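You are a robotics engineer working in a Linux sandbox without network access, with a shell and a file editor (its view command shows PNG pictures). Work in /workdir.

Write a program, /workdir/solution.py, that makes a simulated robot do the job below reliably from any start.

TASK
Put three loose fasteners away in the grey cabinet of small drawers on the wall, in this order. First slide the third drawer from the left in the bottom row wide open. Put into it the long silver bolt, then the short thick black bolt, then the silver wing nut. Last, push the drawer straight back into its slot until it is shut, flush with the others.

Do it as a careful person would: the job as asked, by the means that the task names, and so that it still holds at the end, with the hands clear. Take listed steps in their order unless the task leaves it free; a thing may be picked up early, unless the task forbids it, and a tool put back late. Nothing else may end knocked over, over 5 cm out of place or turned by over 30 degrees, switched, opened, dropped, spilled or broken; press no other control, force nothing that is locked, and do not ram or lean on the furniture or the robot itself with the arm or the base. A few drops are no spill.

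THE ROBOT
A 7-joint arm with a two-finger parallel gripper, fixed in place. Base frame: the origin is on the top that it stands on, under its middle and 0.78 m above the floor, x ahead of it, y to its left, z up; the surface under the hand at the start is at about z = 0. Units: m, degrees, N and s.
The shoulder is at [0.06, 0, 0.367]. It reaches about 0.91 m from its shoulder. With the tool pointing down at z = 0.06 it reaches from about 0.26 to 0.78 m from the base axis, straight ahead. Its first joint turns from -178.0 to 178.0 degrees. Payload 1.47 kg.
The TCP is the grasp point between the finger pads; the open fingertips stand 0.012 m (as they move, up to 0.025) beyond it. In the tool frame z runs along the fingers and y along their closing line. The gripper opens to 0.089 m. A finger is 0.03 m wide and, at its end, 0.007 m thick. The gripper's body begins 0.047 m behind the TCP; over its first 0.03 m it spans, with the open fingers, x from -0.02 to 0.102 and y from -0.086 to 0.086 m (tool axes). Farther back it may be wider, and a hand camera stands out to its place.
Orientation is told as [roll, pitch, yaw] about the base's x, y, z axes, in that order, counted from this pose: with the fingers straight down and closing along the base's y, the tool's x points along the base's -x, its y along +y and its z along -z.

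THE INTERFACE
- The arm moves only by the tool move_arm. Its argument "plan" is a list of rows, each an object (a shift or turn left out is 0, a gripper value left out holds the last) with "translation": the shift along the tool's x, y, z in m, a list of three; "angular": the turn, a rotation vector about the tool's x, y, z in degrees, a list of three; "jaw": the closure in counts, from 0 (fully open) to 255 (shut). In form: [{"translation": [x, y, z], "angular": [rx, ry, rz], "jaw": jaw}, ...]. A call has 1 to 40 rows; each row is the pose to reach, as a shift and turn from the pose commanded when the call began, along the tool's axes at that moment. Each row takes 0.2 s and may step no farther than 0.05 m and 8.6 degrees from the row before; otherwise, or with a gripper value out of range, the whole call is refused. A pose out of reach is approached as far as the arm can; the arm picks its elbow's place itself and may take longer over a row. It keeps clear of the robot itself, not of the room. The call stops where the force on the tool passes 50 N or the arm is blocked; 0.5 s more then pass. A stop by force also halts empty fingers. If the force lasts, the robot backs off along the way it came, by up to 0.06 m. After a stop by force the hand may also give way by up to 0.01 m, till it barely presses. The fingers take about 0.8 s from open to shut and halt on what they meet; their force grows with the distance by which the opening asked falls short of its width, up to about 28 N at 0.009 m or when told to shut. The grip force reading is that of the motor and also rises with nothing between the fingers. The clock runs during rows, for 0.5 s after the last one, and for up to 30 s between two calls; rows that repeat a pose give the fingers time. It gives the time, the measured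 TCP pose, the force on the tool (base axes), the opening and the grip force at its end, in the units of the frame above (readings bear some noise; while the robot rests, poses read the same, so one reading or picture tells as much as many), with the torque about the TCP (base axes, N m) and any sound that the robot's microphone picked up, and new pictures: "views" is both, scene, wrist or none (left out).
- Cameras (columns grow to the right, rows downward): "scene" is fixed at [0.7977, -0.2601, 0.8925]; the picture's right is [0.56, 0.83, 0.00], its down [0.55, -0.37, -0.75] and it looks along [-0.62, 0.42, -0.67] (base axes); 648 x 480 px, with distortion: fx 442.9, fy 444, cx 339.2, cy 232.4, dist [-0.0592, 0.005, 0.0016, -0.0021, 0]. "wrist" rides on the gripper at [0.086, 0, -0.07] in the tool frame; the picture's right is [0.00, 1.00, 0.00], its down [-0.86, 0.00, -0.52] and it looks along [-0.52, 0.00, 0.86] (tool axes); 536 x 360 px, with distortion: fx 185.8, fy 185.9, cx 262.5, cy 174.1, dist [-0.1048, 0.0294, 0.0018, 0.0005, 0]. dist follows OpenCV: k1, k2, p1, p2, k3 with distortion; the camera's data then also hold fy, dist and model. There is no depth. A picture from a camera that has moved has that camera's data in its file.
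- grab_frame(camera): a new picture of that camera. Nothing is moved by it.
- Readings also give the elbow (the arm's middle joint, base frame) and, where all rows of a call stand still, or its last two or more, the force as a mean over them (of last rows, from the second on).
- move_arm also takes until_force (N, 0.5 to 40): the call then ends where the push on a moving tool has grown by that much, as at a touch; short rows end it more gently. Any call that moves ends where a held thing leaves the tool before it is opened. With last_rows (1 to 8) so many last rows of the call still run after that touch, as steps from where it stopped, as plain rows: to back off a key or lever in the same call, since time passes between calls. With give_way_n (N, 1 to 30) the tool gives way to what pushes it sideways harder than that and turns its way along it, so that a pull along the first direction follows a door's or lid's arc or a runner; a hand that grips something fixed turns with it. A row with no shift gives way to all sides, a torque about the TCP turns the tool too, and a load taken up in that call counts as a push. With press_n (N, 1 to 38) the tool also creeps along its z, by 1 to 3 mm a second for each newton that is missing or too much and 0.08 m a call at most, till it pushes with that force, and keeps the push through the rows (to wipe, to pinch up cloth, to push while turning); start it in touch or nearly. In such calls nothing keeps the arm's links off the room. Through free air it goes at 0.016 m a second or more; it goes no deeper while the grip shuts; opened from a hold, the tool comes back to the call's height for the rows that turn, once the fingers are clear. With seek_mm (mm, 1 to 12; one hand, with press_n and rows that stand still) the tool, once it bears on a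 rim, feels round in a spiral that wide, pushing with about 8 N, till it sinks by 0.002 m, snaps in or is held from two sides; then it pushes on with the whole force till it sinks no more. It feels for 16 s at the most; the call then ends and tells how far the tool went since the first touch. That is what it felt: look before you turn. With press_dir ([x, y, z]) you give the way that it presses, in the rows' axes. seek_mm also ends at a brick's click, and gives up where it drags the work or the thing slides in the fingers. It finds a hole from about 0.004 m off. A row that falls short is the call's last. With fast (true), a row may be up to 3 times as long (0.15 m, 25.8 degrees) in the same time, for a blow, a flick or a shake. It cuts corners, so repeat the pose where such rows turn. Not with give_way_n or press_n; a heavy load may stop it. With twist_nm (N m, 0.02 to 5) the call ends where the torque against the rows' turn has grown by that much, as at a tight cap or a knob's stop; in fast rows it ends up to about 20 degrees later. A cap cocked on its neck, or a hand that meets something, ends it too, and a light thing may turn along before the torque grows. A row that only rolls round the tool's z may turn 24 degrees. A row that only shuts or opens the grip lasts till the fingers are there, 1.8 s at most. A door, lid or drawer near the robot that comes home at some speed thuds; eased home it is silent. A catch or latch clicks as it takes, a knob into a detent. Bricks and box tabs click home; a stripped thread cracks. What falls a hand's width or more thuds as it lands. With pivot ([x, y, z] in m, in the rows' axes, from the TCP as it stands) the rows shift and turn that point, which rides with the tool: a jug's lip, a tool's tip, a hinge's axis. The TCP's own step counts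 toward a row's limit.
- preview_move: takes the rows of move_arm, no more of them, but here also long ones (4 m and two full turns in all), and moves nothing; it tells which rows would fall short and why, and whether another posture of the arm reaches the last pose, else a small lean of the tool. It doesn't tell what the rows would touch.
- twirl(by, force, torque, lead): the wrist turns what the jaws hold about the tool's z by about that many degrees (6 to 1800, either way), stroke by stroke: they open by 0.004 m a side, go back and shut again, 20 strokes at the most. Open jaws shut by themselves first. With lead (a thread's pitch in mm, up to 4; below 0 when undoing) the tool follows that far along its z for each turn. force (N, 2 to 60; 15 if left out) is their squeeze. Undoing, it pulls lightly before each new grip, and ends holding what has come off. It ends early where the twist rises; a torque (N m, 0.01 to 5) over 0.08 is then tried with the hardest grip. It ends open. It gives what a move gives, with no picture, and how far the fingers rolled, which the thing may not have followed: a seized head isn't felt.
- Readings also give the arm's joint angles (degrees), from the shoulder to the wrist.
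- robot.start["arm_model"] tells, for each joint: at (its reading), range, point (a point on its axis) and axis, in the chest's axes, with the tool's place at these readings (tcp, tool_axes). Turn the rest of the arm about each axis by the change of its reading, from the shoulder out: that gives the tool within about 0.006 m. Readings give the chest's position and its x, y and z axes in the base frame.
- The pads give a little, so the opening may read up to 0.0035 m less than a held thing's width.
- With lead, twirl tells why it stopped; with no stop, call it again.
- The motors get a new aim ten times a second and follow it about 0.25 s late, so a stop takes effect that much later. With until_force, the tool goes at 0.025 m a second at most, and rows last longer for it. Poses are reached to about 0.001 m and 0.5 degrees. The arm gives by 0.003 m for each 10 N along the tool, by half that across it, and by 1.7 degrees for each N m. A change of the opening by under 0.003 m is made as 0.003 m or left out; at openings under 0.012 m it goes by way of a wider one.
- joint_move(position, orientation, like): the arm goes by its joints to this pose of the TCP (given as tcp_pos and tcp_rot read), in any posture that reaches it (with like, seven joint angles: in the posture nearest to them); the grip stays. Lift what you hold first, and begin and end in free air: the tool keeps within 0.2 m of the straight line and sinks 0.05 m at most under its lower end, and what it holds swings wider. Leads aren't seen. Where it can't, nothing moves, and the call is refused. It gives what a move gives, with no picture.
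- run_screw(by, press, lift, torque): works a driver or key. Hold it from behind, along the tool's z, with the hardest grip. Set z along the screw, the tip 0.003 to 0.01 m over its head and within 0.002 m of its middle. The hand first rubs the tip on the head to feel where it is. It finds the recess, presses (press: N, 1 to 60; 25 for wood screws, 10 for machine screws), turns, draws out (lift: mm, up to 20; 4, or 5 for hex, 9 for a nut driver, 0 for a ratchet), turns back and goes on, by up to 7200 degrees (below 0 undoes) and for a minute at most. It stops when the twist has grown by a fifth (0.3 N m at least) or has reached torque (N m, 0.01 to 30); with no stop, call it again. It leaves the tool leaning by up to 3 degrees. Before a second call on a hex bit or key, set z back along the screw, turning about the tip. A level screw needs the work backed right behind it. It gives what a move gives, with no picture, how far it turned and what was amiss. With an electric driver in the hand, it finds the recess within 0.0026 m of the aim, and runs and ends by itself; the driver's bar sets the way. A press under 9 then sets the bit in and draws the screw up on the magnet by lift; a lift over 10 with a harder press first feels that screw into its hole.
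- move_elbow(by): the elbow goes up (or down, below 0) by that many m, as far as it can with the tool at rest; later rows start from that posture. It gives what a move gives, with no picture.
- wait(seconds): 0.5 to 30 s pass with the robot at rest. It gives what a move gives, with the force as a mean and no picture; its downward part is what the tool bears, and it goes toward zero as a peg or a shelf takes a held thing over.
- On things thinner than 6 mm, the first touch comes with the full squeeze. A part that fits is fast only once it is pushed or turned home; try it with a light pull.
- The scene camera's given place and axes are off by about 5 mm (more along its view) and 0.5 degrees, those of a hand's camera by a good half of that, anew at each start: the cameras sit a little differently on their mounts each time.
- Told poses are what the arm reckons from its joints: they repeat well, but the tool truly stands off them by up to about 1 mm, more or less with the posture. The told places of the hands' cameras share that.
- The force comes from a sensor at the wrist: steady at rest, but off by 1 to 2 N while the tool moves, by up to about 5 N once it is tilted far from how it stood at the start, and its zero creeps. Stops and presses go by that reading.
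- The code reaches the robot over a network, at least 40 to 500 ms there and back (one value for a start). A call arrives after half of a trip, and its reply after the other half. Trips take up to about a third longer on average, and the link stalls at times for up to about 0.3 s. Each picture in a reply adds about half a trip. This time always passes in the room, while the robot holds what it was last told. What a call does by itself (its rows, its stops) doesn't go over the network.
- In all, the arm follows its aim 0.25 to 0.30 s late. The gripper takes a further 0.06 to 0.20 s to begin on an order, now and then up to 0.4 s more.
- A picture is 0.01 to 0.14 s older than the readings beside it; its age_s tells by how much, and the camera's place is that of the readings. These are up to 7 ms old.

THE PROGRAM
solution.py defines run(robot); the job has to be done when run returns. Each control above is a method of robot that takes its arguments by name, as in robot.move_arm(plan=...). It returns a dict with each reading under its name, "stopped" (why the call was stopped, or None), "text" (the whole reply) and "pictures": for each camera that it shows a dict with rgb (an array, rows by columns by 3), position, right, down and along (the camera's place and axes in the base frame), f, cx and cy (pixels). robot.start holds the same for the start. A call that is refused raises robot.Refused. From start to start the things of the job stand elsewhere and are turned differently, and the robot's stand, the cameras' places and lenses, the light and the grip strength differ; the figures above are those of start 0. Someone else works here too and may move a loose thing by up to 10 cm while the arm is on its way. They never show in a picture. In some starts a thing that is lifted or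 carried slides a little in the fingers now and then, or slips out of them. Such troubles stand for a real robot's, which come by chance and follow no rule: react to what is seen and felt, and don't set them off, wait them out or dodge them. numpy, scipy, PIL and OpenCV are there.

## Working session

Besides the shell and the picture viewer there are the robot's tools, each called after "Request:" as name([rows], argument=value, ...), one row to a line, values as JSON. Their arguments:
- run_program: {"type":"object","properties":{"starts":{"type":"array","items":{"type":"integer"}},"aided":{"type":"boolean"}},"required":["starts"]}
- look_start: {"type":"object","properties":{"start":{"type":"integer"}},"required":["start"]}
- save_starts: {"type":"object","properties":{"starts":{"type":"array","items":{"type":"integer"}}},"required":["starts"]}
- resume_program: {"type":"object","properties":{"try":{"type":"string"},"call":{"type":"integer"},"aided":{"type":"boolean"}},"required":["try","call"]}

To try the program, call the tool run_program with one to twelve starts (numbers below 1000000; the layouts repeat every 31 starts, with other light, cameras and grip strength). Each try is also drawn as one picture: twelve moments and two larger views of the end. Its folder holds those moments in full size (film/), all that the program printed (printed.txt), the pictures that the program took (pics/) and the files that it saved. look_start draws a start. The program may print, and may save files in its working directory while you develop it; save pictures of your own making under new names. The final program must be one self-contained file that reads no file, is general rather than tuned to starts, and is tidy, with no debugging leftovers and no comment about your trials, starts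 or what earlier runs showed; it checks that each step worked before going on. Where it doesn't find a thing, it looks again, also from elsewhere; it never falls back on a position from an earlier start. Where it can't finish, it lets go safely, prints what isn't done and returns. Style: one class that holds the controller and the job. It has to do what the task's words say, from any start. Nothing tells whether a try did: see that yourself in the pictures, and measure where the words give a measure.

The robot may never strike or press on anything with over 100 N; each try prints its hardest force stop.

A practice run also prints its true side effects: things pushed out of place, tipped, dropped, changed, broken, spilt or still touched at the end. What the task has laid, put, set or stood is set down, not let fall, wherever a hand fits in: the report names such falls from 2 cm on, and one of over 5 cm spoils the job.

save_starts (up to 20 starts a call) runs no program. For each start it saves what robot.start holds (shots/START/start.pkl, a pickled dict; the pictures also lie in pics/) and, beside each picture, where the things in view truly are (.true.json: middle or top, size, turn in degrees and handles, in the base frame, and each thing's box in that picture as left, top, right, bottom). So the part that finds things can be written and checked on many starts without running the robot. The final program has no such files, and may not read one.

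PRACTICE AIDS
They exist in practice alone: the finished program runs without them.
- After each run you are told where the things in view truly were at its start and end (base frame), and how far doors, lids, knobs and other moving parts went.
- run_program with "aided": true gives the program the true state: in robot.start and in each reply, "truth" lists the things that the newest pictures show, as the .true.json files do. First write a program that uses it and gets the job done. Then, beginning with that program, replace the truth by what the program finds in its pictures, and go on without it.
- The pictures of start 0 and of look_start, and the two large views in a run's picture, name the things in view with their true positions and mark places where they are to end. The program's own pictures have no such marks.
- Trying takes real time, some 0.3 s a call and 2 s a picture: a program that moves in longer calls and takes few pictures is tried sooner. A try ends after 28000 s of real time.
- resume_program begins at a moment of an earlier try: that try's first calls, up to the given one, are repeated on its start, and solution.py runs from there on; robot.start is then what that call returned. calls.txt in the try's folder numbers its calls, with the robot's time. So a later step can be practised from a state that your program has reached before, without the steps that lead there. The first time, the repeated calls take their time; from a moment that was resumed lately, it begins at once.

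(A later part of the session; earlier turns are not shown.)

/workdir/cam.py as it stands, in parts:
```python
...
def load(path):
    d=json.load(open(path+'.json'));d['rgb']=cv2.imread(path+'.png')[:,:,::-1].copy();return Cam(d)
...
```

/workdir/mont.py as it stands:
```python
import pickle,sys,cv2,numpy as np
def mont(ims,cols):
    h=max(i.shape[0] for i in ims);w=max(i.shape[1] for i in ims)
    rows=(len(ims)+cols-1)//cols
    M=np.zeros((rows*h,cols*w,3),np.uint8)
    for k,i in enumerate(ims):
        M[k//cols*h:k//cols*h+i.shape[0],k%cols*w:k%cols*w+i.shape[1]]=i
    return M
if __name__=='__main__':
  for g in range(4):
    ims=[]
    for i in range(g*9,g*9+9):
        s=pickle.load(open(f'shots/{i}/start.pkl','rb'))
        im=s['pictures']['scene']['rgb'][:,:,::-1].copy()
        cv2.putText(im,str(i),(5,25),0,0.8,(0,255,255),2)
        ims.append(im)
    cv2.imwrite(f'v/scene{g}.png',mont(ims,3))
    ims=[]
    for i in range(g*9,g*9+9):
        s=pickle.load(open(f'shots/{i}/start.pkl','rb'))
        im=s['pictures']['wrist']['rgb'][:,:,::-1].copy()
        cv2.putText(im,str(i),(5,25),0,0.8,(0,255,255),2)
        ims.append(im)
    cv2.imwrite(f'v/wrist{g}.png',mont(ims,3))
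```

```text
truly, at the start (base frame, m): bottom third small parts cabinet drawer middle [-0.058, 0.792, 0.249], slid to 0.0 (shut 0.0, open 0.125); bolt middle [0.526, 0.458, 0.009], turned 63.0 degrees; bottom third small parts cabinet drawer inside top [-0.059, 0.793, 0.232], turned 45.0 degrees; black bolt middle [0.234, 0.353, 0.008], turned 28.0 degrees; wing nut middle [0.505, 0.529, 0.01], turned -102.0 degrees; drill lever middle [-0.099, 0.375, 0.263], turned to -0.0 degrees (shut 0.0, open 72.0); top left small parts cabinet drawer middle [-0.195, 0.654, 0.468], slid to 0.0 (shut 0.0, open 0.125); second left small parts cabinet drawer middle [-0.195, 0.654, 0.395], slid to 0.0 (shut 0.0, open 0.125); top second small parts cabinet drawer middle [-0.127, 0.723, 0.468], slid to 0.0 (shut 0.0, open 0.125); drill switch middle [-0.134, 0.346, 0.192], turned to 0.0 degrees (shut 0.0, open 24.0); third left small parts cabinet drawer middle [-0.195, 0.654, 0.322], slid to 0.0 (shut 0.0, open 0.125); second second small parts cabinet drawer middle [-0.127, 0.723, 0.395], slid to 0.0 (shut 0.0, open 0.125); drill quill middle [-0.156, 0.368, 0.168], slid to -0.0 (shut 0.0, open 0.036); third second small parts cabinet drawer middle [-0.127, 0.723, 0.322], slid to 0.0 (shut 0.0, open 0.125); bottom left small parts cabinet drawer middle [-0.195, 0.654, 0.249], slid to 0.0 (shut 0.0, open 0.125); top third small parts cabinet drawer middle [-0.058, 0.792, 0.468], slid to 0.0 (shut 0.0, open 0.125)
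truly, at the end (base frame, m): bottom third small parts cabinet drawer middle [-0.058, 0.792, 0.249], slid to 0.0 (shut 0.0, open 0.125); bottom third small parts cabinet drawer inside top [-0.059, 0.793, 0.232], turned 45.0 degrees; black bolt middle [-0.032, 0.764, 0.24], turned -47.0 degrees; second third small parts cabinet drawer middle [-0.058, 0.792, 0.395], slid to 0.0 (shut 0.0, open 0.125); third third small parts cabinet drawer middle [-0.058, 0.792, 0.322], slid to 0.0 (shut 0.0, open 0.125); bath lid middle [0.119, 0.815, 0.196], turned 45.0 degrees; second second small parts cabinet drawer middle [-0.127, 0.723, 0.395], slid to 0.0 (shut 0.0, open 0.125); second right small parts cabinet drawer middle [0.01, 0.86, 0.395], slid to 0.0 (shut 0.0, open 0.125); third second small parts cabinet drawer middle [-0.127, 0.723, 0.322], slid to 0.0 (shut 0.0, open 0.125); third right small parts cabinet drawer middle [0.01, 0.86, 0.322], slid to 0.0 (shut 0.0, open 0.125); top third small parts cabinet drawer middle [-0.058, 0.792, 0.468], slid to 0.0 (shut 0.0, open 0.125); top second small parts cabinet drawer middle [-0.127, 0.723, 0.468], slid to 0.0 (shut 0.0, open 0.125); top right small parts cabinet drawer middle [0.01, 0.86, 0.468], slid to 0.0 (shut 0.0, open 0.125); bottom second small parts cabinet drawer middle [-0.127, 0.723, 0.249], slid to 0.0 (shut 0.0, open 0.125); bottom right small parts cabinet drawer middle [0.01, 0.86, 0.249], slid to 0.0 (shut 0.0, open 0.125); second left small parts cabinet drawer middle [-0.195, 0.654, 0.395], slid to 0.0 (shut 0.0, open 0.125)
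truly, parts that move: bottom third small parts cabinet drawer slides from 0 (shut) to 125 (open) mm: 0 at the start, 0 to 124.8 on the way, 0 at the end; drill lever turns from 0 (shut) to 72 (open) degrees: -0 at the start, -0 to -0 on the way, -0 at the end; top left small parts cabinet drawer slides from 0 (shut) to 125 (open) mm: 0 at the start, 0 to 0 on the way, 0 at the end; second left small parts cabinet drawer slides from 0 (shut) to 125 (open) mm: 0 at the start, 0 to 0 on the way, 0 at the end; top second small parts cabinet drawer slides from 0 (shut) to 125 (open) mm: 0 at the start, 0 to 0 on the way, 0 at the end; drill switch turns from 0 (shut) to 24 (open) degrees: 0 at the start, 0 to 0 on the way, 0 at the end; third left small parts cabinet drawer slides from 0 (shut) to 125 (open) mm: 0 at the start, 0 to 0 on the way, 0 at the end; second second small parts cabinet drawer slides from 0 (shut) to 125 (open) mm: 0 at the start, 0 to 0 on the way, 0 at the end

start 75: the program ran to its end; ended at 227 s after 106 calls; force stops 0; side effects: none; picture: runs/017_start75/film.png
truly, at the start (base frame, m): bottom third small parts cabinet drawer middle [0.756, 0.094, 0.249], slid to 0.0 (shut 0.0, open 0.125); bolt middle [0.262, -0.235, 0.009], turned 131.0 degrees; black bolt middle [0.256, -0.302, 0.008], turned 177.0 degrees; wing nut middle [0.354, -0.458, 0.01], turned 142.0 degrees
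truly, at the end (base frame, m): bottom third small parts cabinet drawer middle [0.756, 0.094, 0.249], slid to 0.0 (shut 0.0, open 0.125); bottom third small parts cabinet drawer inside top [0.757, 0.095, 0.232], turned -45.0 degrees; black bolt middle [0.733, 0.07, 0.24], turned -135.0 degrees; second third small parts cabinet drawer middle [0.756, 0.094, 0.395], slid to 0.0 (shut 0.0, open 0.125); third third small parts cabinet drawer middle [0.756, 0.094, 0.322], slid to 0.0 (shut 0.0, open 0.125); bath lid middle [0.779, -0.083, 0.196], turned -45.0 degrees; second second small parts cabinet drawer middle [0.688, 0.162, 0.395], slid to 0.0 (shut 0.0, open 0.125); second right small parts cabinet drawer middle [0.825, 0.025, 0.395], slid to 0.0 (shut 0.0, open 0.125); third second small parts cabinet drawer middle [0.688, 0.162, 0.322], slid to 0.0 (shut 0.0, open 0.125); third right small parts cabinet drawer middle [0.825, 0.025, 0.322], slid to 0.0 (shut 0.0, open 0.125); top third small parts cabinet drawer middle [0.756, 0.094, 0.468], slid to 0.0 (shut 0.0, open 0.125); top second small parts cabinet drawer middle [0.688, 0.162, 0.468], slid to 0.0 (shut 0.0, open 0.125); top right small parts cabinet drawer middle [0.825, 0.025, 0.468], slid to 0.0 (shut 0.0, open 0.125); bottom second small parts cabinet drawer middle [0.688, 0.162, 0.249], slid to 0.0 (shut 0.0, open 0.125); bottom right small parts cabinet drawer middle [0.825, 0.025, 0.249], slid to 0.0 (shut 0.0, open 0.125); second left small parts cabinet drawer middle [0.619, 0.231, 0.395], slid to 0.0 (shut 0.0, open 0.125)
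truly, parts that move: bottom third small parts cabinet drawer slides from 0 (shut) to 125 (open) mm: 0 at the start, 0 to 124.8 on the way, 0 at the end; top second small parts cabinet drawer slides from 0 (shut) to 125 (open) mm: 0 at the start, 0 to 0 on the way, 0 at the end; top left small parts cabinet drawer slides from 0 (shut) to 125 (open) mm: 0 at the start, 0 to 0 on the way, 0 at the end; top third small parts cabinet drawer slides from 0 (shut) to 125 (open) mm: 0 at the start, 0 to 0 on the way, 0 at the end; second second small parts cabinet drawer slides from 0 (shut) to 125 (open) mm: 0 at the start, 0 to 0 on the way, 0 at the end; second left small parts cabinet drawer slides from 0 (shut) to 125 (open) mm: 0 at the start, 0 to 0 on the way, 0 at the end; second third small parts cabinet drawer slides from 0 (shut) to 125 (open) mm: 0 at the start, 0 to 0 on the way, 0 at the end; top right small parts cabinet drawer slides from 0 (shut) to 125 (open) mm: 0 at the start, 0 to 0 on the way, 0 at the end

start 76: the program ran to its end; ended at 223 s after 111 calls; force stops 0; side effects: none; picture: runs/017_start76/film.png
truly, at the start (base frame, m): bottom third small parts cabinet drawer middle [0.792, 0.059, 0.249], slid to 0.0 (shut 0.0, open 0.125); bolt middle [0.274, -0.155, 0.009], turned -15.0 degrees; bottom third small parts cabinet drawer inside top [0.793, 0.06, 0.232], turned -45.0 degrees; black bolt middle [0.504, -0.514, 0.008], turned -52.0 degrees; wing nut middle [0.464, -0.448, 0.01], turned -107.0 degrees; top left small parts cabinet drawer middle [0.654, 0.196, 0.468], slid to 0.0 (shut 0.0, open 0.125); drill lever middle [0.375, 0.099, 0.263], turned to -0.0 degrees (shut 0.0, open 72.0); second left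 small parts cabinet drawer middle [0.654, 0.196, 0.395], slid to 0.0 (shut 0.0, open 0.125); top second small parts cabinet drawer middle [0.723, 0.127, 0.468], slid to 0.0 (shut 0.0, open 0.125); second second small parts cabinet drawer middle [0.723, 0.127, 0.395], slid to 0.0 (shut 0.0, open 0.125); third left small parts cabinet drawer middle [0.654, 0.196, 0.322], slid to 0.0 (shut 0.0, open 0.125); drill switch middle [0.346, 0.134, 0.192], turned to 0.0 degrees (shut 0.0, open 24.0); top third small parts cabinet drawer middle [0.792, 0.059, 0.468], slid to 0.0 (shut 0.0, open 0.125); third second small parts cabinet drawer middle [0.723, 0.127, 0.322], slid to 0.0 (shut 0.0, open 0.125); drill quill middle [0.368, 0.156, 0.168], slid to -0.0 (shut 0.0, open 0.036); bottom left small parts cabinet drawer middle [0.654, 0.196, 0.249], slid to 0.0 (shut 0.0, open 0.125)
truly, at the end (base frame, m): bottom third small parts cabinet drawer middle [0.792, 0.059, 0.249], slid to 0.0 (shut 0.0, open 0.125); bottom third small parts cabinet drawer inside top [0.793, 0.06, 0.232], turned -45.0 degrees; black bolt middle [0.766, 0.035, 0.24], turned -137.0 degrees; wing nut middle [0.795, 0.031, 0.237], turned -148.0 degrees; second third small parts cabinet drawer middle [0.792, 0.059, 0.395], slid to 0.0 (shut 0.0, open 0.125); third third small parts cabinet drawer middle [0.792, 0.059, 0.322], slid to 0.0 (shut 0.0, open 0.125); bath lid middle [0.815, -0.118, 0.196], turned -45.0 degrees; second right small parts cabinet drawer middle [0.86, -0.01, 0.395], slid to 0.0 (shut 0.0, open 0.125); second second small parts cabinet drawer middle [0.723, 0.127, 0.395], slid to 0.0 (shut 0.0, open 0.125); third right small parts cabinet drawer middle [0.86, -0.01, 0.322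], slid to 0.0 (shut 0.0, open 0.125); third second small parts cabinet drawer middle [0.723, 0.127, 0.322], slid to 0.0 (shut 0.0, open 0.125); top third small parts cabinet drawer middle [0.792, 0.059, 0.468], slid to 0.0 (shut 0.0, open 0.125); top right small parts cabinet drawer middle [0.86, -0.01, 0.468], slid to 0.0 (shut 0.0, open 0.125); top second small parts cabinet drawer middle [0.723, 0.127, 0.468], slid to 0.0 (shut 0.0, open 0.125); bottom right small parts cabinet drawer middle [0.86, -0.01, 0.249], slid to 0.0 (shut 0.0, open 0.125); bottom second small parts cabinet drawer middle [0.723, 0.127, 0.249], slid to 0.0 (shut 0.0, open 0.125)
truly, parts that move: bottom third small parts cabinet drawer slides from 0 (shut) to 125 (open) mm: 0 at the start, 0 to 124.8 on the way, 0 at the end; top left small parts cabinet drawer slides from 0 (shut) to 125 (open) mm: 0 at the start, 0 to 0 on the way, 0 at the end; drill lever turns from 0 (shut) to 72 (open) degrees: -0 at the start, -0 to -0 on the way, -0 at the end; second left small parts cabinet drawer slides from 0 (shut) to 125 (open) mm: 0 at the start, 0 to 0 on the way, 0 at the end; top second small parts cabinet drawer slides from 0 (shut) to 125 (open) mm: 0 at the start, 0 to 0 on the way, 0 at the end; second second small parts cabinet drawer slides from 0 (shut) to 125 (open) mm: 0 at the start, 0 to 0 on the way, 0 at the end; third left small parts cabinet drawer slides from 0 (shut) to 125 (open) mm: 0 at the start, 0 to 0 on the way, 0 at the end; drill switch turns from 0 (shut) to 24 (open) degrees: 0 at the start, 0 to 0 on the way, 0 at the end

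start 77: the program ran to its end; ended at 202 s after 96 calls; force stops 0; side effects: none; picture: runs/017_start77/film.png
truly, at the start (base frame, m): bottom third small parts cabinet drawer middle [0.418, 0.601, 0.249], slid to 0.0 (shut 0.0, open 0.125); bolt middle [0.47, -0.058, 0.009], turned -31.0 degrees; black bolt middle [0.487, 0.089, 0.008], turned 167.0 degrees; wing nut middle [0.688, -0.041, 0.01], turned 34.0 degrees; top third small parts cabinet drawer middle [0.418, 0.601, 0.468], slid to 0.0 (shut 0.0, open 0.125); top right small parts cabinet drawer middle [0.515, 0.601, 0.468], slid to 0.0 (shut 0.0, open 0.125); second third small parts cabinet drawer middle [0.418, 0.601, 0.395], slid to 0.0 (shut 0.0, open 0.125); top second small parts cabinet drawer middle [0.321, 0.601, 0.468], slid to 0.0 (shut 0.0, open 0.125); second right small parts cabinet drawer middle [0.515, 0.601, 0.395], slid to 0.0 (shut 0.0, open 0.125); second second small parts cabinet drawer middle [0.321, 0.601, 0.395], slid to 0.0 (shut 0.0, open 0.125); third third small parts cabinet drawer middle [0.418, 0.601, 0.322], slid to 0.0 (shut 0.0, open 0.125); third right small parts cabinet drawer middle [0.515, 0.601, 0.322], slid to 0.0 (shut 0.0, open 0.125); top left small parts cabinet drawer middle [0.224, 0.601, 0.468], slid to 0.0 (shut 0.0, open 0.125); third second small parts cabinet drawer middle [0.321, 0.601, 0.322], slid to 0.0 (shut 0.0, open 0.125); second left small parts cabinet drawer middle [0.224, 0.601, 0.395], slid to 0.0 (shut 0.0, open 0.125); bath lid middle [0.56, 0.492, 0.196], turned 0.0 degrees
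truly, at the end (base frame, m): bottom third small parts cabinet drawer middle [0.418, 0.601, 0.249], slid to 0.0 (shut 0.0, open 0.125); black bolt middle [0.418, 0.564, 0.24], turned 84.0 degrees; wing nut middle [0.414, 0.597, 0.241], turned 99.0 degrees; second third small parts cabinet drawer middle [0.418, 0.601, 0.395], slid to 0.0 (shut 0.0, open 0.125); third third small parts cabinet drawer middle [0.418, 0.601, 0.322], slid to 0.0 (shut 0.0, open 0.125); bath lid middle [0.56, 0.492, 0.196], turned 0.0 degrees; second right small parts cabinet drawer middle [0.515, 0.601, 0.395], slid to 0.0 (shut 0.0, open 0.125); second second small parts cabinet drawer middle [0.321, 0.601, 0.395], slid to 0.0 (shut 0.0, open 0.125); third right small parts cabinet drawer middle [0.515, 0.601, 0.322], slid to 0.0 (shut 0.0, open 0.125); third second small parts cabinet drawer middle [0.321, 0.601, 0.322], slid to 0.0 (shut 0.0, open 0.125); top third small parts cabinet drawer middle [0.418, 0.601, 0.468], slid to 0.0 (shut 0.0, open 0.125); top right small parts cabinet drawer middle [0.515, 0.601, 0.468], slid to 0.0 (shut 0.0, open 0.125); top second small parts cabinet drawer middle [0.321, 0.601, 0.468], slid to 0.0 (shut 0.0, open 0.125); bottom right small parts cabinet drawer middle [0.515, 0.601, 0.249], slid to 0.0 (shut 0.0, open 0.125); bottom second small parts cabinet drawer middle [0.321, 0.601, 0.249], slid to 0.0 (shut 0.0, open 0.125); second left small parts cabinet drawer middle [0.224, 0.601, 0.395], slid to 0.0 (shut 0.0, open 0.125)
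truly, parts that move: bottom third small parts cabinet drawer slides from 0 (shut) to 125 (open) mm: 0 at the start, 0 to 124.8 on the way, 0 at the end; top third small parts cabinet drawer slides from 0 (shut) to 125 (open) mm: 0 at the start, 0 to 0 on the way, 0 at the end; top right small parts cabinet drawer slides from 0 (shut) to 125 (open) mm: 0 at the start, 0 to 0 on the way, 0 at the end; second third small parts cabinet drawer slides from 0 (shut) to 125 (open) mm: 0 at the start, 0 to 0 on the way, 0 at the end; top second small parts cabinet drawer slides from 0 (shut) to 125 (open) mm: 0 at the start, 0 to 0 on the way, 0 at the end; second right small parts cabinet drawer slides from 0 (shut) to 125 (open) mm: 0 at the start, 0 to 0 on the way, 0 at the end; second second small parts cabinet drawer slides from 0 (shut) to 125 (open) mm: 0 at the start, 0 to 0 on the way, 0 at the end; third third small parts cabinet drawer slides from 0 (shut) to 125 (open) mm: 0 at the start, 0 to 0 on the way, 0 at the end

start 82: the program ran to its end; ended at 232 s after 112 calls; force stops 0; side effects: none; picture: runs/017_start82/film.png
truly, at the start (base frame, m): bottom third small parts cabinet drawer middle [0.368, 0.601, 0.249], slid to 0.0 (shut 0.0, open 0.125); bolt middle [0.391, 0.039, 0.009], turned -7.0 degrees; black bolt middle [0.484, -0.06, 0.008], turned 164.0 degrees; wing nut middle [0.751, -0.011, 0.01], turned -24.0 degrees; top left small parts cabinet drawer middle [0.174, 0.601, 0.468], slid to 0.0 (shut 0.0, open 0.125); top second small parts cabinet drawer middle [0.271, 0.601, 0.468], slid to 0.0 (shut 0.0, open 0.125); second left small parts cabinet drawer middle [0.174, 0.601, 0.395], slid to 0.0 (shut 0.0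, open 0.125); second second small parts cabinet drawer middle [0.271, 0.601, 0.395], slid to 0.0 (shut 0.0, open 0.125); top third small parts cabinet drawer middle [0.368, 0.601, 0.468], slid to 0.0 (shut 0.0, open 0.125); drill lever middle [0.045, 0.336, 0.263], turned to -0.0 degrees (shut 0.0, open 72.0); third left small parts cabinet drawer middle [0.174, 0.601, 0.322], slid to 0.0 (shut 0.0, open 0.125); second third small parts cabinet drawer middle [0.368, 0.601, 0.395], slid to 0.0 (shut 0.0, open 0.125); third second small parts cabinet drawer middle [0.271, 0.601, 0.322], slid to 0.0 (shut 0.0, open 0.125); top right small parts cabinet drawer middle [0.465, 0.601, 0.468], slid to 0.0 (shut 0.0, open 0.125); third third small parts cabinet drawer middle [0.368, 0.601, 0.322], slid to 0.0 (shut 0.0, open 0.125); bottom left small parts cabinet drawer middle [0.174, 0.601, 0.249], slid to 0.0 (shut 0.0, open 0.125)
truly, at the end (base frame, m): bottom third small parts cabinet drawer middle [0.368, 0.601, 0.249], slid to 0.0 (shut 0.0, open 0.125); bottom third small parts cabinet drawer inside top [0.368, 0.602, 0.232], turned 0.0 degrees; black bolt middle [0.368, 0.558, 0.24], turned 91.0 degrees; wing nut middle [0.371, 0.592, 0.241], turned -110.0 degrees; second third small parts cabinet drawer middle [0.368, 0.601, 0.395], slid to 0.0 (shut 0.0, open 0.125); third third small parts cabinet drawer middle [0.368, 0.601, 0.322], slid to 0.0 (shut 0.0, open 0.125); bath lid middle [0.51, 0.492, 0.196], turned 0.0 degrees; second second small parts cabinet drawer middle [0.271, 0.601, 0.395], slid to 0.0 (shut 0.0, open 0.125); second right small parts cabinet drawer middle [0.465, 0.601, 0.395], slid to 0.0 (shut 0.0, open 0.125); third second small parts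 cabinet drawer middle [0.271, 0.601, 0.322], slid to 0.0 (shut 0.0, open 0.125); third right small parts cabinet drawer middle [0.465, 0.601, 0.322], slid to 0.0 (shut 0.0, open 0.125); top third small parts cabinet drawer middle [0.368, 0.601, 0.468], slid to 0.0 (shut 0.0, open 0.125); top second small parts cabinet drawer middle [0.271, 0.601, 0.468], slid to 0.0 (shut 0.0, open 0.125); top right small parts cabinet drawer middle [0.465, 0.601, 0.468], slid to 0.0 (shut 0.0, open 0.125); bottom second small parts cabinet drawer middle [0.271, 0.601, 0.249], slid to 0.0 (shut 0.0, open 0.125); bottom right small parts cabinet drawer middle [0.465, 0.601, 0.249], slid to 0.0 (shut 0.0, open 0.125)
truly, parts that move: bottom third small parts cabinet drawer slides from 0 (shut) to 125 (open) mm: 0 at the start, 0 to 124.8 on the way, 0 at the end; top left small parts cabinet drawer slides from 0 (shut) to 125 (open) mm: 0 at the start, 0 to 0 on the way, 0 at the end; top second small parts cabinet drawer slides from 0 (shut) to 125 (open) mm: 0 at the start, 0 to 0 on the way, 0 at the end; second left small parts cabinet drawer slides from 0 (shut) to 125 (open) mm: 0 at the start, 0 to 0 on the way, 0 at the end; second second small parts cabinet drawer slides from 0 (shut) to 125 (open) mm: 0 at the start, 0 to 0 on the way, 0 at the end; top third small parts cabinet drawer slides from 0 (shut) to 125 (open) mm: 0 at the start, 0 to 0 on the way, 0 at the end; drill lever turns from 0 (shut) to 72 (open) degrees: -0 at the start, -0 to -0 on the way, -0 at the end; third left small parts cabinet drawer slides from 0 (shut) to 125 (open) mm: 0 at the start, 0 to 0 on the way, 0 at the end

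start 83: the program ran to its end; ended at 224 s after 99 calls; force stops 0; side effects: none; picture: runs/017_start83/film.png
truly, at the start (base frame, m): bottom third small parts cabinet drawer middle [0.721, 0.129, 0.249], slid to 0.0 (shut 0.0, open 0.125); bolt middle [0.487, -0.322, 0.009], turned 146.0 degrees; black bolt middle [0.516, -0.504, 0.008], turned -89.0 degrees; wing nut middle [0.585, -0.442, 0.01], turned 1.0 degrees; top left small parts cabinet drawer middle [0.584, 0.266, 0.468], slid to 0.0 (shut 0.0, open 0.125); drill lever middle [0.305, 0.17, 0.263], turned to -0.0 degrees (shut 0.0, open 72.0); top second small parts cabinet drawer middle [0.652, 0.198, 0.468], slid to 0.0 (shut 0.0, open 0.125); second left small parts cabinet drawer middle [0.584, 0.266, 0.395], slid to 0.0 (shut 0.0, open 0.125); second second small parts cabinet drawer middle [0.652, 0.198, 0.395], slid to 0.0 (shut 0.0, open 0.125); top third small parts cabinet drawer middle [0.721, 0.129, 0.468], slid to 0.0 (shut 0.0, open 0.125); third left small parts cabinet drawer middle [0.584, 0.266, 0.322], slid to 0.0 (shut 0.0, open 0.125); third second small parts cabinet drawer middle [0.652, 0.198, 0.322], slid to 0.0 (shut 0.0, open 0.125); second third small parts cabinet drawer middle [0.721, 0.129, 0.395], slid to 0.0 (shut 0.0, open 0.125); drill switch middle [0.275, 0.204, 0.192], turned to 0.0 degrees (shut 0.0, open 24.0); bottom left small parts cabinet drawer middle [0.584, 0.266, 0.249], slid to 0.0 (shut 0.0, open 0.125); third third small parts cabinet drawer middle [0.721, 0.129, 0.322], slid to 0.0 (shut 0.0, open 0.125)
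truly, at the end (base frame, m): bottom third small parts cabinet drawer middle [0.721, 0.129, 0.249], slid to 0.0 (shut 0.0, open 0.125); bottom third small parts cabinet drawer inside top [0.722, 0.13, 0.232], turned -45.0 degrees; black bolt middle [0.696, 0.105, 0.24], turned -136.0 degrees; second third small parts cabinet drawer middle [0.721, 0.129, 0.395], slid to 0.0 (shut 0.0, open 0.125); third third small parts cabinet drawer middle [0.721, 0.129, 0.322], slid to 0.0 (shut 0.0, open 0.125); bath lid middle [0.744, -0.048, 0.196], turned -45.0 degrees; second right small parts cabinet drawer middle [0.789, 0.061, 0.395], slid to 0.0 (shut 0.0, open 0.125); third right small parts cabinet drawer middle [0.789, 0.061, 0.322], slid to 0.0 (shut 0.0, open 0.125); second second small parts cabinet drawer middle [0.652, 0.198, 0.395], slid to 0.0 (shut 0.0, open 0.125); third second small parts cabinet drawer middle [0.652, 0.198, 0.322], slid to 0.0 (shut 0.0, open 0.125); top third small parts cabinet drawer middle [0.721, 0.129, 0.468], slid to 0.0 (shut 0.0, open 0.125); top right small parts cabinet drawer middle [0.789, 0.061, 0.468], slid to 0.0 (shut 0.0, open 0.125); top second small parts cabinet drawer middle [0.652, 0.198, 0.468], slid to 0.0 (shut 0.0, open 0.125); bottom right small parts cabinet drawer middle [0.789, 0.061, 0.249], slid to 0.0 (shut 0.0, open 0.125); bottom second small parts cabinet drawer middle [0.652, 0.198, 0.249], slid to 0.0 (shut 0.0, open 0.125); second left small parts cabinet drawer middle [0.584, 0.266, 0.395], slid to 0.0 (shut 0.0, open 0.125)
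truly, parts that move: bottom third small parts cabinet drawer slides from 0 (shut) to 125 (open) mm: 0 at the start, 0 to 124.8 on the way, 0 at the end; top left small parts cabinet drawer slides from 0 (shut) to 125 (open) mm: 0 at the start, 0 to 0 on the way, 0 at the end; drill lever turns from 0 (shut) to 72 (open) degrees: -0 at the start, -0 to -0 on the way, -0 at the end; top second small parts cabinet drawer slides from 0 (shut) to 125 (open) mm: 0 at the start, 0 to 0 on the way, 0 at the end; second left small parts cabinet drawer slides from 0 (shut) to 125 (open) mm: 0 at the start, 0 to 0 on the way, 0 at the end; second second small parts cabinet drawer slides from 0 (shut) to 125 (open) mm: 0 at the start, 0 to 0 on the way, 0 at the end; top third small parts cabinet drawer slides from 0 (shut) to 125 (open) mm: 0 at the start, 0 to 0 on the way, 0 at the end; third left small parts cabinet drawer slides from 0 (shut) to 125 (open) mm: 0 at the start, 0 to 0 on the way, 0 at the end

start 84: the program ran to its end; ended at 220 s after 101 calls; force stops 0; side effects: none; picture: runs/017_start84/film.png
truly, at the start (base frame, m): bottom third small parts cabinet drawer middle [0.519, 0.551, 0.249], slid to 0.0 (shut 0.0, open 0.125); bolt middle [0.38, -0.017, 0.009], turned -53.0 degrees; black bolt middle [0.421, -0.082, 0.008], turned -176.0 degrees; wing nut middle [0.753, -0.005, 0.01], turned 132.0 degrees; drill lever middle [0.195, 0.286, 0.263], turned to -0.0 degrees (shut 0.0, open 72.0); top second small parts cabinet drawer middle [0.421, 0.551, 0.468], slid to 0.0 (shut 0.0, open 0.125); top left small parts cabinet drawer middle [0.324, 0.551, 0.468], slid to 0.0 (shut 0.0, open 0.125); top third small parts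 cabinet drawer middle [0.519, 0.551, 0.468], slid to 0.0 (shut 0.0, open 0.125); second second small parts cabinet drawer middle [0.421, 0.551, 0.395], slid to 0.0 (shut 0.0, open 0.125); second left small parts cabinet drawer middle [0.324, 0.551, 0.395], slid to 0.0 (shut 0.0, open 0.125)
truly, at the end (base frame, m): bottom third small parts cabinet drawer middle [0.519, 0.551, 0.249], slid to 0.0 (shut 0.0, open 0.125); bottom third small parts cabinet drawer inside top [0.519, 0.552, 0.232], turned 0.0 degrees; black bolt middle [0.518, 0.512, 0.24], turned 92.0 degrees; wing nut middle [0.495, 0.542, 0.237], turned 108.0 degrees; second third small parts cabinet drawer middle [0.519, 0.551, 0.395], slid to 0.0 (shut 0.0, open 0.125); third third small parts cabinet drawer middle [0.519, 0.551, 0.322], slid to 0.0 (shut 0.0, open 0.125); bath lid middle [0.66, 0.442, 0.196], turned 0.0 degrees; second second small parts cabinet drawer middle [0.421, 0.551, 0.395], slid to 0.0 (shut 0.0, open 0.125); second right small parts cabinet drawer middle [0.616, 0.551, 0.395], slid to 0.0 (shut 0.0, open 0.125); third second small parts cabinet drawer middle [0.421, 0.551, 0.322], slid to 0.0 (shut 0.0, open 0.125); third right small parts cabinet drawer middle [0.616, 0.551, 0.322], slid to 0.0 (shut 0.0, open 0.125); top third small parts cabinet drawer middle [0.519, 0.551, 0.468], slid to 0.0 (shut 0.0, open 0.125); top second small parts cabinet drawer middle [0.421, 0.551, 0.468], slid to 0.0 (shut 0.0, open 0.125); top right small parts cabinet drawer middle [0.616, 0.551, 0.468], slid to 0.0 (shut 0.0, open 0.125); bottom second small parts cabinet drawer middle [0.421, 0.551, 0.249], slid to 0.0 (shut 0.0, open 0.125); bottom right small parts cabinet drawer middle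 [0.616, 0.551, 0.249], slid to 0.0 (shut 0.0, open 0.125)
truly, parts that move: bottom third small parts cabinet drawer slides from 0 (shut) to 125 (open) mm: 0 at the start, 0 to 124.8 on the way, 0 at the end; drill lever turns from 0 (shut) to 72 (open) degrees: -0 at the start, -0 to -0 on the way, -0 at the end; top second small parts cabinet drawer slides from 0 (shut) to 125 (open) mm: 0 at the start, 0 to 0 on the way, 0 at the end; top left small parts cabinet drawer slides from 0 (shut) to 125 (open) mm: 0 at the start, 0 to 0 on the way, 0 at the end; top third small parts cabinet drawer slides from 0 (shut) to 125 (open) mm: 0 at the start, 0 to 0 on the way, 0 at the end; second second small parts cabinet drawer slides from 0 (shut) to 125 (open) mm: 0 at the start, 0 to 0 on the way, 0 at the end; second left small parts cabinet drawer slides from 0 (shut) to 125 (open) mm: 0 at the start, 0 to 0 on the way, 0 at the end; second third small parts cabinet drawer slides from 0 (shut) to 125 (open) mm: 0 at the start, 0 to 0 on the way, 0 at the end
```

```bash
cd /workdir && cmp core.py solution.py && ls runs/017_start62 && ls runs/017_start62/pics | head -50 | tr '\n' ' '; echo; sed -n '1,6p;40,52p' runs/017_start68/calls.txt | cut -c1-200; wc -c runs/017_*/printed.txt; f=$(ls runs/017_start62/pics/*.json | tail -1); head -c 600 $f
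```

```text
calls.txt
film
film.png
pics
printed.txt
solution.py
000_scene.json 000_scene.png 000_wrist.json 000_wrist.png 002_scene.json 002_scene.png 005_wrist.json 005_wrist.png 006_scene.json 006_scene.png 009_wrist.json 009_wrist.png 027_wrist.json 027_wrist.png 032_wrist.json 032_wrist.png 034_wrist.json 034_wrist.png 036_wrist.json 036_wrist.png 040_wrist.json 040_wrist.png 042_wrist.json 042_wrist.png 063_wrist.json 063_wrist.png 068_wrist.json 068_wrist.png 070_wrist.json 070_wrist.png 090_wrist.json 090_wrist.png 094_wrist.json 094_wrist.png 097_wrist.json 097_wrist.png 115_wrist.json 115_wrist.png 
1 0.8 s move_arm
2 0.9 s grab_frame
3 6.6 s joint_move
4 6.7 s grab_frame
5 9.8 s grab_frame
6 16.1 s joint_move
40 77.2 s move_arm
41 79.0 s move_arm
42 80.9 s move_arm
43 82.6 s joint_move
44 82.8 s grab_frame
45 85.5 s joint_move
46 85.6 s grab_frame
47 86.7 s preview_move
48 88.2 s move_arm
49 92.8 s move_arm
50 95.7 s move_arm
51 97.2 s move_arm
52 98.6 s move_arm
0 runs/017_start62/printed.txt
0 runs/017_start63/printed.txt
0 runs/017_start65/printed.txt
0 runs/017_start68/printed.txt
0 runs/017_start75/printed.txt
0 runs/017_start76/printed.txt
0 runs/017_start77/printed.txt
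0 runs/017_start82/printed.txt
0 runs/017_start83/printed.txt
0 runs/017_start84/printed.txt
0 total
{"position": [0.3209, 0.3063, 0.4011], "right": [-1.0, -0.0039, 0.003], "down": [-0.0011, 0.7745, 0.6327], "along": [-0.0048, 0.6327, -0.7745], "f": 185.8, "cx": 262.5, "cy": 174.1, "fy": 185.9, "dist": [-0.1048, 0.0294, 0.0018, 0.0005, 0], "model": "radial", "age_s": 0.126}
```

```bash
cd /workdir && cat > chk.py <<'EOF'
import sys,glob,json,cv2,numpy as np
from mont import mont
ims=[]
for run in sorted(glob.glob('runs/%s_*'%sys.argv[1])):
    J=sorted(glob.glob(run+'/pics/*_wrist.json')); last=json.load(open(J[-1]))
    D=[j for j in J if np.linalg.norm(np.subtract(json.load(open(j))['position'],last['position']))<.005]
    a=cv2.imread(D[-1][:-4]+'png')[70:230,192:332]; a=cv2.resize(a,None,fx=2,fy=2,interpolation=cv2.INTER_CUBIC)
    a=(a*(130/np.percentile(a,70))).clip(0,255).astype(np.uint8)
    cv2.putText(a,run.split('start')[1],(4,18),0,.6,(0,255,255),2); ims.append(a)
    C=[l.split() for l in open(run+'/calls.txt')]
    pv=[i for i,c in enumerate(C) if c[-1]=='preview_move']
    tries=[]
    for i in pv:
        n=0
        while C[i+1+n][-1]=='move_arm': n+=1
        if n: tries.append('%d:%d%s'%(i+1,n,C[i+1+n][-1][0]))
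    print(run[5:],'drawer looks',len(D),'picks (call:moves,next)',*tries)
cv2.imwrite('v/a.png',mont(ims,5))
EOF
python3 chk.py 017
```

```text
017_start62 drawer looks 4 picks (call:moves,next) 34:13g 55:13g 76:13g
017_start63 drawer looks 4 picks (call:moves,next) 37:13g 58:13g 79:13g
017_start65 drawer looks 4 picks (call:moves,next) 37:13g 58:13g 79:13g
017_start68 drawer looks 4 picks (call:moves,next) 34:8j 47:13g 68:13g 89:13g
017_start75 drawer looks 4 picks (call:moves,next) 34:5j 44:13g 65:13g 86:13g
017_start76 drawer looks 4 picks (call:moves,next) 37:7j 49:13g 70:13g 91:13g
017_start77 drawer looks 4 picks (call:moves,next) 34:13g 55:13g 76:13g
017_start82 drawer looks 4 picks (call:moves,next) 37:8j 50:13g 71:13g 92:13g
017_start83 drawer looks 4 picks (call:moves,next) 37:13g 58:13g 79:13g
017_start84 drawer looks 4 picks (call:moves,next) 37:13g 60:13g 81:13g
```

View /workdir/v/a.png

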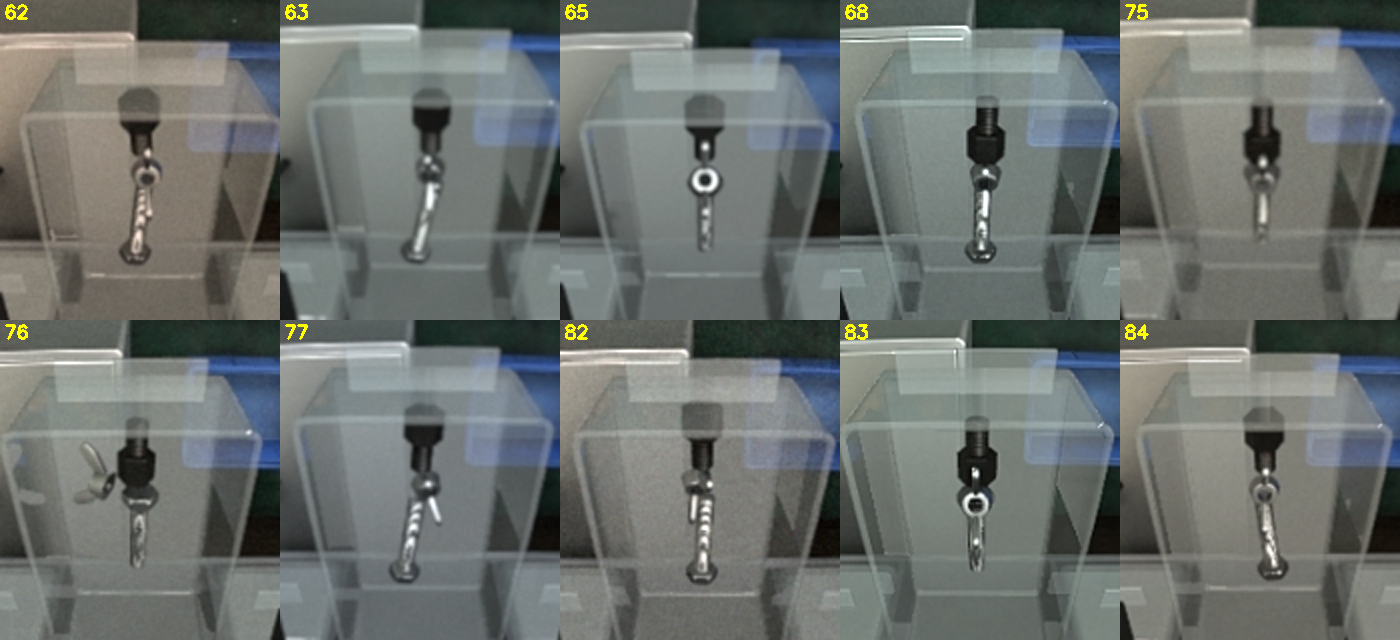

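```bash
cd /workdir && python3 - <<'EOF'
import glob,cv2,numpy as np
from mont import mont
top,bot=[],[]
for s,c in ((68,34),(75,34),(76,37),(82,37)):
    run=f'runs/017_start{s}'; C=[l.split() for l in open(run+'/calls.txt')]
    print(s,[(int(C[i][0]),round(float(C[i][1])-float(C[i-1][1]),1),C[i][-1][0]) for i in range(c,c+9)])
    g=[i+1 for i,x in enumerate(C) if x[-1]=='grab_frame']
    P=sorted(p for p in glob.glob(run+'/pics/*.png') if not p.split('/')[-1].startswith('000'))
    before=[k for k,i in enumerate(g) if i<c]; after=before[-1]+1
    import json
    pos=lambda k: np.array(json.load(open(P[k][:-3]+'json'))['position'])
    b=min(before[-4:],key=lambda k:(round(np.linalg.norm(pos(k)-pos(after)),2),-k))
    for row,k,t in ((top,b,'before'),(bot,after,'after')):
        a=cv2.imread(P[k])[20:240,90:450]; a=(a*1.5).clip(0,255).astype(np.uint8); cv2.putText(a,f'{s} {t}',(4,16),0,.55,(0,255,255),2); row.append(a)
cv2.imwrite('v/a.png',mont(top+bot,4))
EOF
```

```text
68 [(35, 1.4, 'm'), (36, 4.9, 'm'), (37, 2.9, 'm'), (38, 1.4, 'm'), (39, 1.7, 'm'), (40, 2.2, 'm'), (41, 1.8, 'm'), (42, 1.9, 'm'), (43, 1.7, 'j')]
75 [(35, 1.5, 'm'), (36, 4.7, 'm'), (37, 2.4, 'm'), (38, 2.3, 'm'), (39, 1.5, 'm'), (40, 2.6, 'j'), (41, 0.2, 'g'), (42, 4.2, 'j'), (43, 0.2, 'g')]
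76 [(38, 1.4, 'm'), (39, 4.8, 'm'), (40, 2.9, 'm'), (41, 1.4, 'm'), (42, 1.2, 'm'), (43, 2.4, 'm'), (44, 1.6, 'm'), (45, 2.2, 'j'), (46, 0.1, 'g')]
82 [(38, 1.4, 'm'), (39, 4.9, 'm'), (40, 2.9, 'm'), (41, 1.4, 'm'), (42, 1.2, 'm'), (43, 1.7, 'm'), (44, 2.2, 'm'), (45, 1.5, 'm'), (46, 2.4, 'j')]
```

View /workdir/v/a.png

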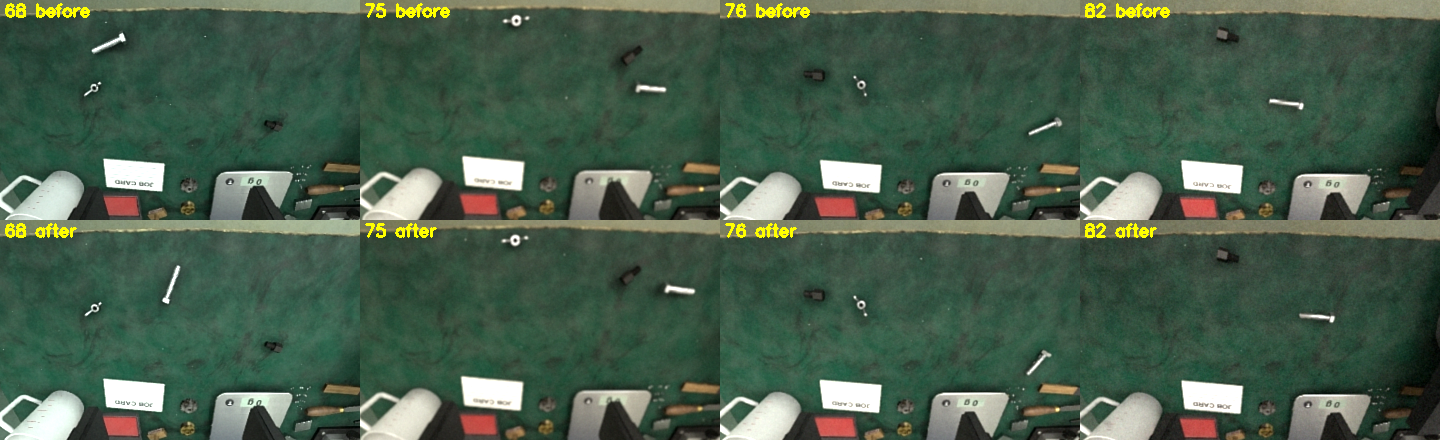

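```bash
cd /workdir && cat > solution.py <<'EOF'
def run(robot):
    s = robot.start
    print({k: s.get(k) for k in ('tcp_pos', 'width', 'gripper_force', 'stopped')})
EOF
```

```text
(no output)
```

Request:
resume_program(try="017_start68", call=41)

```text
start 68: the program ran to its end; ended at 79 s after 0 calls; force stops 0; side effects: none; picture: runs/018_start68/film.png
truly, at the start (base frame, m): bottom third small parts cabinet drawer middle [-0.058, 0.792, 0.249], slid to 0.0 (shut 0.0, open 0.125); bolt middle [0.526, 0.458, 0.009], turned 63.0 degrees; bottom third small parts cabinet drawer inside top [-0.059, 0.793, 0.232], turned 45.0 degrees; black bolt middle [0.234, 0.353, 0.008], turned 28.0 degrees; wing nut middle [0.505, 0.529, 0.01], turned -102.0 degrees; drill lever middle [-0.099, 0.375, 0.263], turned to -0.0 degrees (shut 0.0, open 72.0); top left small parts cabinet drawer middle [-0.195, 0.654, 0.468], slid to 0.0 (shut 0.0, open 0.125); second left small parts cabinet drawer middle [-0.195, 0.654, 0.395], slid to 0.0 (shut 0.0, open 0.125); top second small parts cabinet drawer middle [-0.127, 0.723, 0.468], slid to 0.0 (shut 0.0, open 0.125); drill switch middle [-0.134, 0.346, 0.192], turned to 0.0 degrees (shut 0.0, open 24.0); third left small parts cabinet drawer middle [-0.195, 0.654, 0.322], slid to 0.0 (shut 0.0, open 0.125); second second small parts cabinet drawer middle [-0.127, 0.723, 0.395], slid to 0.0 (shut 0.0, open 0.125); drill quill middle [-0.156, 0.368, 0.168], slid to -0.0 (shut 0.0, open 0.036); third second small parts cabinet drawer middle [-0.127, 0.723, 0.322], slid to 0.0 (shut 0.0, open 0.125); bottom left small parts cabinet drawer middle [-0.195, 0.654, 0.249], slid to 0.0 (shut 0.0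, open 0.125); top third small parts cabinet drawer middle [-0.058, 0.792, 0.468], slid to 0.0 (shut 0.0, open 0.125)
truly, at the end (base frame, m): bottom third small parts cabinet drawer middle [0.03, 0.703, 0.249], slid to 0.1248 (shut 0.0, open 0.125); bolt middle [0.437, 0.413, 0.007], turned -70.0 degrees; bottom third small parts cabinet drawer inside top [0.029, 0.704, 0.232], turned 45.0 degrees; black bolt middle [0.234, 0.353, 0.008], turned 28.0 degrees; wing nut middle [0.505, 0.529, 0.01], turned -102.0 degrees; job card middle [0.339, 0.629, 0.001], turned 39.0 degrees; steel gear middle [0.237, 0.562, 0.009], turned 45.0 degrees; digital scale tare button middle [0.192, 0.487, 0.019], slid to -0.0 (shut 0.0, open 0.002); inspection stamp middle [0.226, 0.679, 0.031], turned 68.0 degrees; brass pulley middle [0.187, 0.612, 0.011], turned 45.0 degrees; measuring jug middle [0.454, 0.766, 0.065], turned -5.0 degrees; ink pad middle [0.29, 0.749, 0.008], turned 45.0 degrees; digital scale middle [0.092, 0.509, 0.009], turned 45.0 degrees; ultrasonic bath timer knob middle [0.211, 0.77, 0.032], turned to 0.0 degrees (shut 0.0, open 270.0); soap cup middle [0.334, 0.837, 0.035], turned 33.0 degrees; ultrasonic bath power button middle [0.249, 0.818, 0.026], slid to -0.0 (shut 0.0, open 0.002)
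truly, parts that move: bottom third small parts cabinet drawer slides from 0 (shut) to 125 (open) mm: 0 at the start, 0 to 124.8 on the way, 124.8 at the end; drill lever turns from 0 (shut) to 72 (open) degrees: -0 at the start, -0 to -0 on the way, -0 at the end; top left small parts cabinet drawer slides from 0 (shut) to 125 (open) mm: 0 at the start, 0 to 0 on the way, 0 at the end; second left small parts cabinet drawer slides from 0 (shut) to 125 (open) mm: 0 at the start, 0 to 0 on the way, 0 at the end; top second small parts cabinet drawer slides from 0 (shut) to 125 (open) mm: 0 at the start, 0 to 0 on the way, 0 at the end; drill switch turns from 0 (shut) to 24 (open) degrees: 0 at the start, 0 to 0 on the way, 0 at the end; third left small parts cabinet drawer slides from 0 (shut) to 125 (open) mm: 0 at the start, 0 to 0 on the way, 0 at the end; second second small parts cabinet drawer slides from 0 (shut) to 125 (open) mm: 0 at the start, 0 to 0 on the way, 0 at the end
{'tcp_pos': [0.3778, 0.5084, 0.2296], 'width': 0.0, 'gripper_force': 21.2, 'stopped': 'stopped in row 6: the held thing left the tool; the commanded pose is now the measured one'}
```

Request:
resume_program(try="017_start76", call=43)

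```text
start 76: the program ran to its end; ended at 83 s after 0 calls; force stops 0; side effects: none; picture: runs/019_start76/film.png
truly, at the start (base frame, m): bottom third small parts cabinet drawer middle [0.792, 0.059, 0.249], slid to 0.0 (shut 0.0, open 0.125); bolt middle [0.274, -0.155, 0.009], turned -15.0 degrees; bottom third small parts cabinet drawer inside top [0.793, 0.06, 0.232], turned -45.0 degrees; black bolt middle [0.504, -0.514, 0.008], turned -52.0 degrees; wing nut middle [0.464, -0.448, 0.01], turned -107.0 degrees; top left small parts cabinet drawer middle [0.654, 0.196, 0.468], slid to 0.0 (shut 0.0, open 0.125); drill lever middle [0.375, 0.099, 0.263], turned to -0.0 degrees (shut 0.0, open 72.0); second left small parts cabinet drawer middle [0.654, 0.196, 0.395], slid to 0.0 (shut 0.0, open 0.125); top second small parts cabinet drawer middle [0.723, 0.127, 0.468], slid to 0.0 (shut 0.0, open 0.125); second second small parts cabinet drawer middle [0.723, 0.127, 0.395], slid to 0.0 (shut 0.0, open 0.125); third left small parts cabinet drawer middle [0.654, 0.196, 0.322], slid to 0.0 (shut 0.0, open 0.125); drill switch middle [0.346, 0.134, 0.192], turned to 0.0 degrees (shut 0.0, open 24.0); top third small parts cabinet drawer middle [0.792, 0.059, 0.468], slid to 0.0 (shut 0.0, open 0.125); third second small parts cabinet drawer middle [0.723, 0.127, 0.322], slid to 0.0 (shut 0.0, open 0.125); drill quill middle [0.368, 0.156, 0.168], slid to -0.0 (shut 0.0, open 0.036); bottom left small parts cabinet drawer middle [0.654, 0.196, 0.249], slid to 0.0 (shut 0.0, open 0.125)
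truly, at the end (base frame, m): bottom third small parts cabinet drawer middle [0.703, -0.03, 0.249], slid to 0.1247 (shut 0.0, open 0.125); bolt middle [0.296, -0.129, 0.005], turned 26.0 degrees; black bolt middle [0.504, -0.514, 0.008], turned -52.0 degrees; wing nut middle [0.464, -0.448, 0.01], turned -107.0 degrees; hand file middle [0.285, 0.052, 0.011], turned 139.0 degrees; digital scale tare button middle [0.487, -0.191, 0.019], slid to -0.0 (shut 0.0, open 0.002); emery stick middle [0.244, 0.026, 0.005], turned 130.0 degrees; aluminium blank middle [0.403, 0.014, 0.006], turned -31.0 degrees; digital scale middle [0.509, -0.092, 0.009], turned -45.0 degrees; table clamp screw middle [0.323, 0.111, 0.036], turned to 0.0 degrees (shut 0.0, open 360.0); aluminium blank middle [0.457, 0.038, 0.006], turned -72.0 degrees; steel gear middle [0.562, -0.237, 0.009], turned -45.0 degrees; table clamp pad middle [0.349, 0.137, 0.036], slid to 0.0 (shut -0.004, open 0.009); centre punch middle [0.261, 0.141, 0.003], turned -34.0 degrees; brass blank middle [0.476, 0.097, 0.006], turned -7.0 degrees; brass pulley middle [0.612, -0.187, 0.011], turned -45.0 degrees
truly, parts that move: bottom third small parts cabinet drawer slides from 0 (shut) to 125 (open) mm: 0 at the start, 0 to 124.8 on the way, 124.7 at the end; top left small parts cabinet drawer slides from 0 (shut) to 125 (open) mm: 0 at the start, 0 to 0 on the way, 0 at the end; drill lever turns from 0 (shut) to 72 (open) degrees: -0 at the start, -0 to -0 on the way, -0 at the end; second left small parts cabinet drawer slides from 0 (shut) to 125 (open) mm: 0 at the start, 0 to 0 on the way, 0 at the end; top second small parts cabinet drawer slides from 0 (shut) to 125 (open) mm: 0 at the start, 0 to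 0 on the way, 0 at the end; second second small parts cabinet drawer slides from 0 (shut) to 125 (open) mm: 0 at the start, 0 to 0 on the way, 0 at the end; third left small parts cabinet drawer slides from 0 (shut) to 125 (open) mm: 0 at the start, 0 to 0 on the way, 0 at the end; drill switch turns from 0 (shut) to 24 (open) degrees: 0 at the start, 0 to 0 on the way, 0 at the end
{'tcp_pos': [0.2829, -0.1624, 0.1507], 'width': 0.0, 'gripper_force': 21.6, 'stopped': 'stopped in row 8: the held thing left the tool; the commanded pose is now the measured one'}
```

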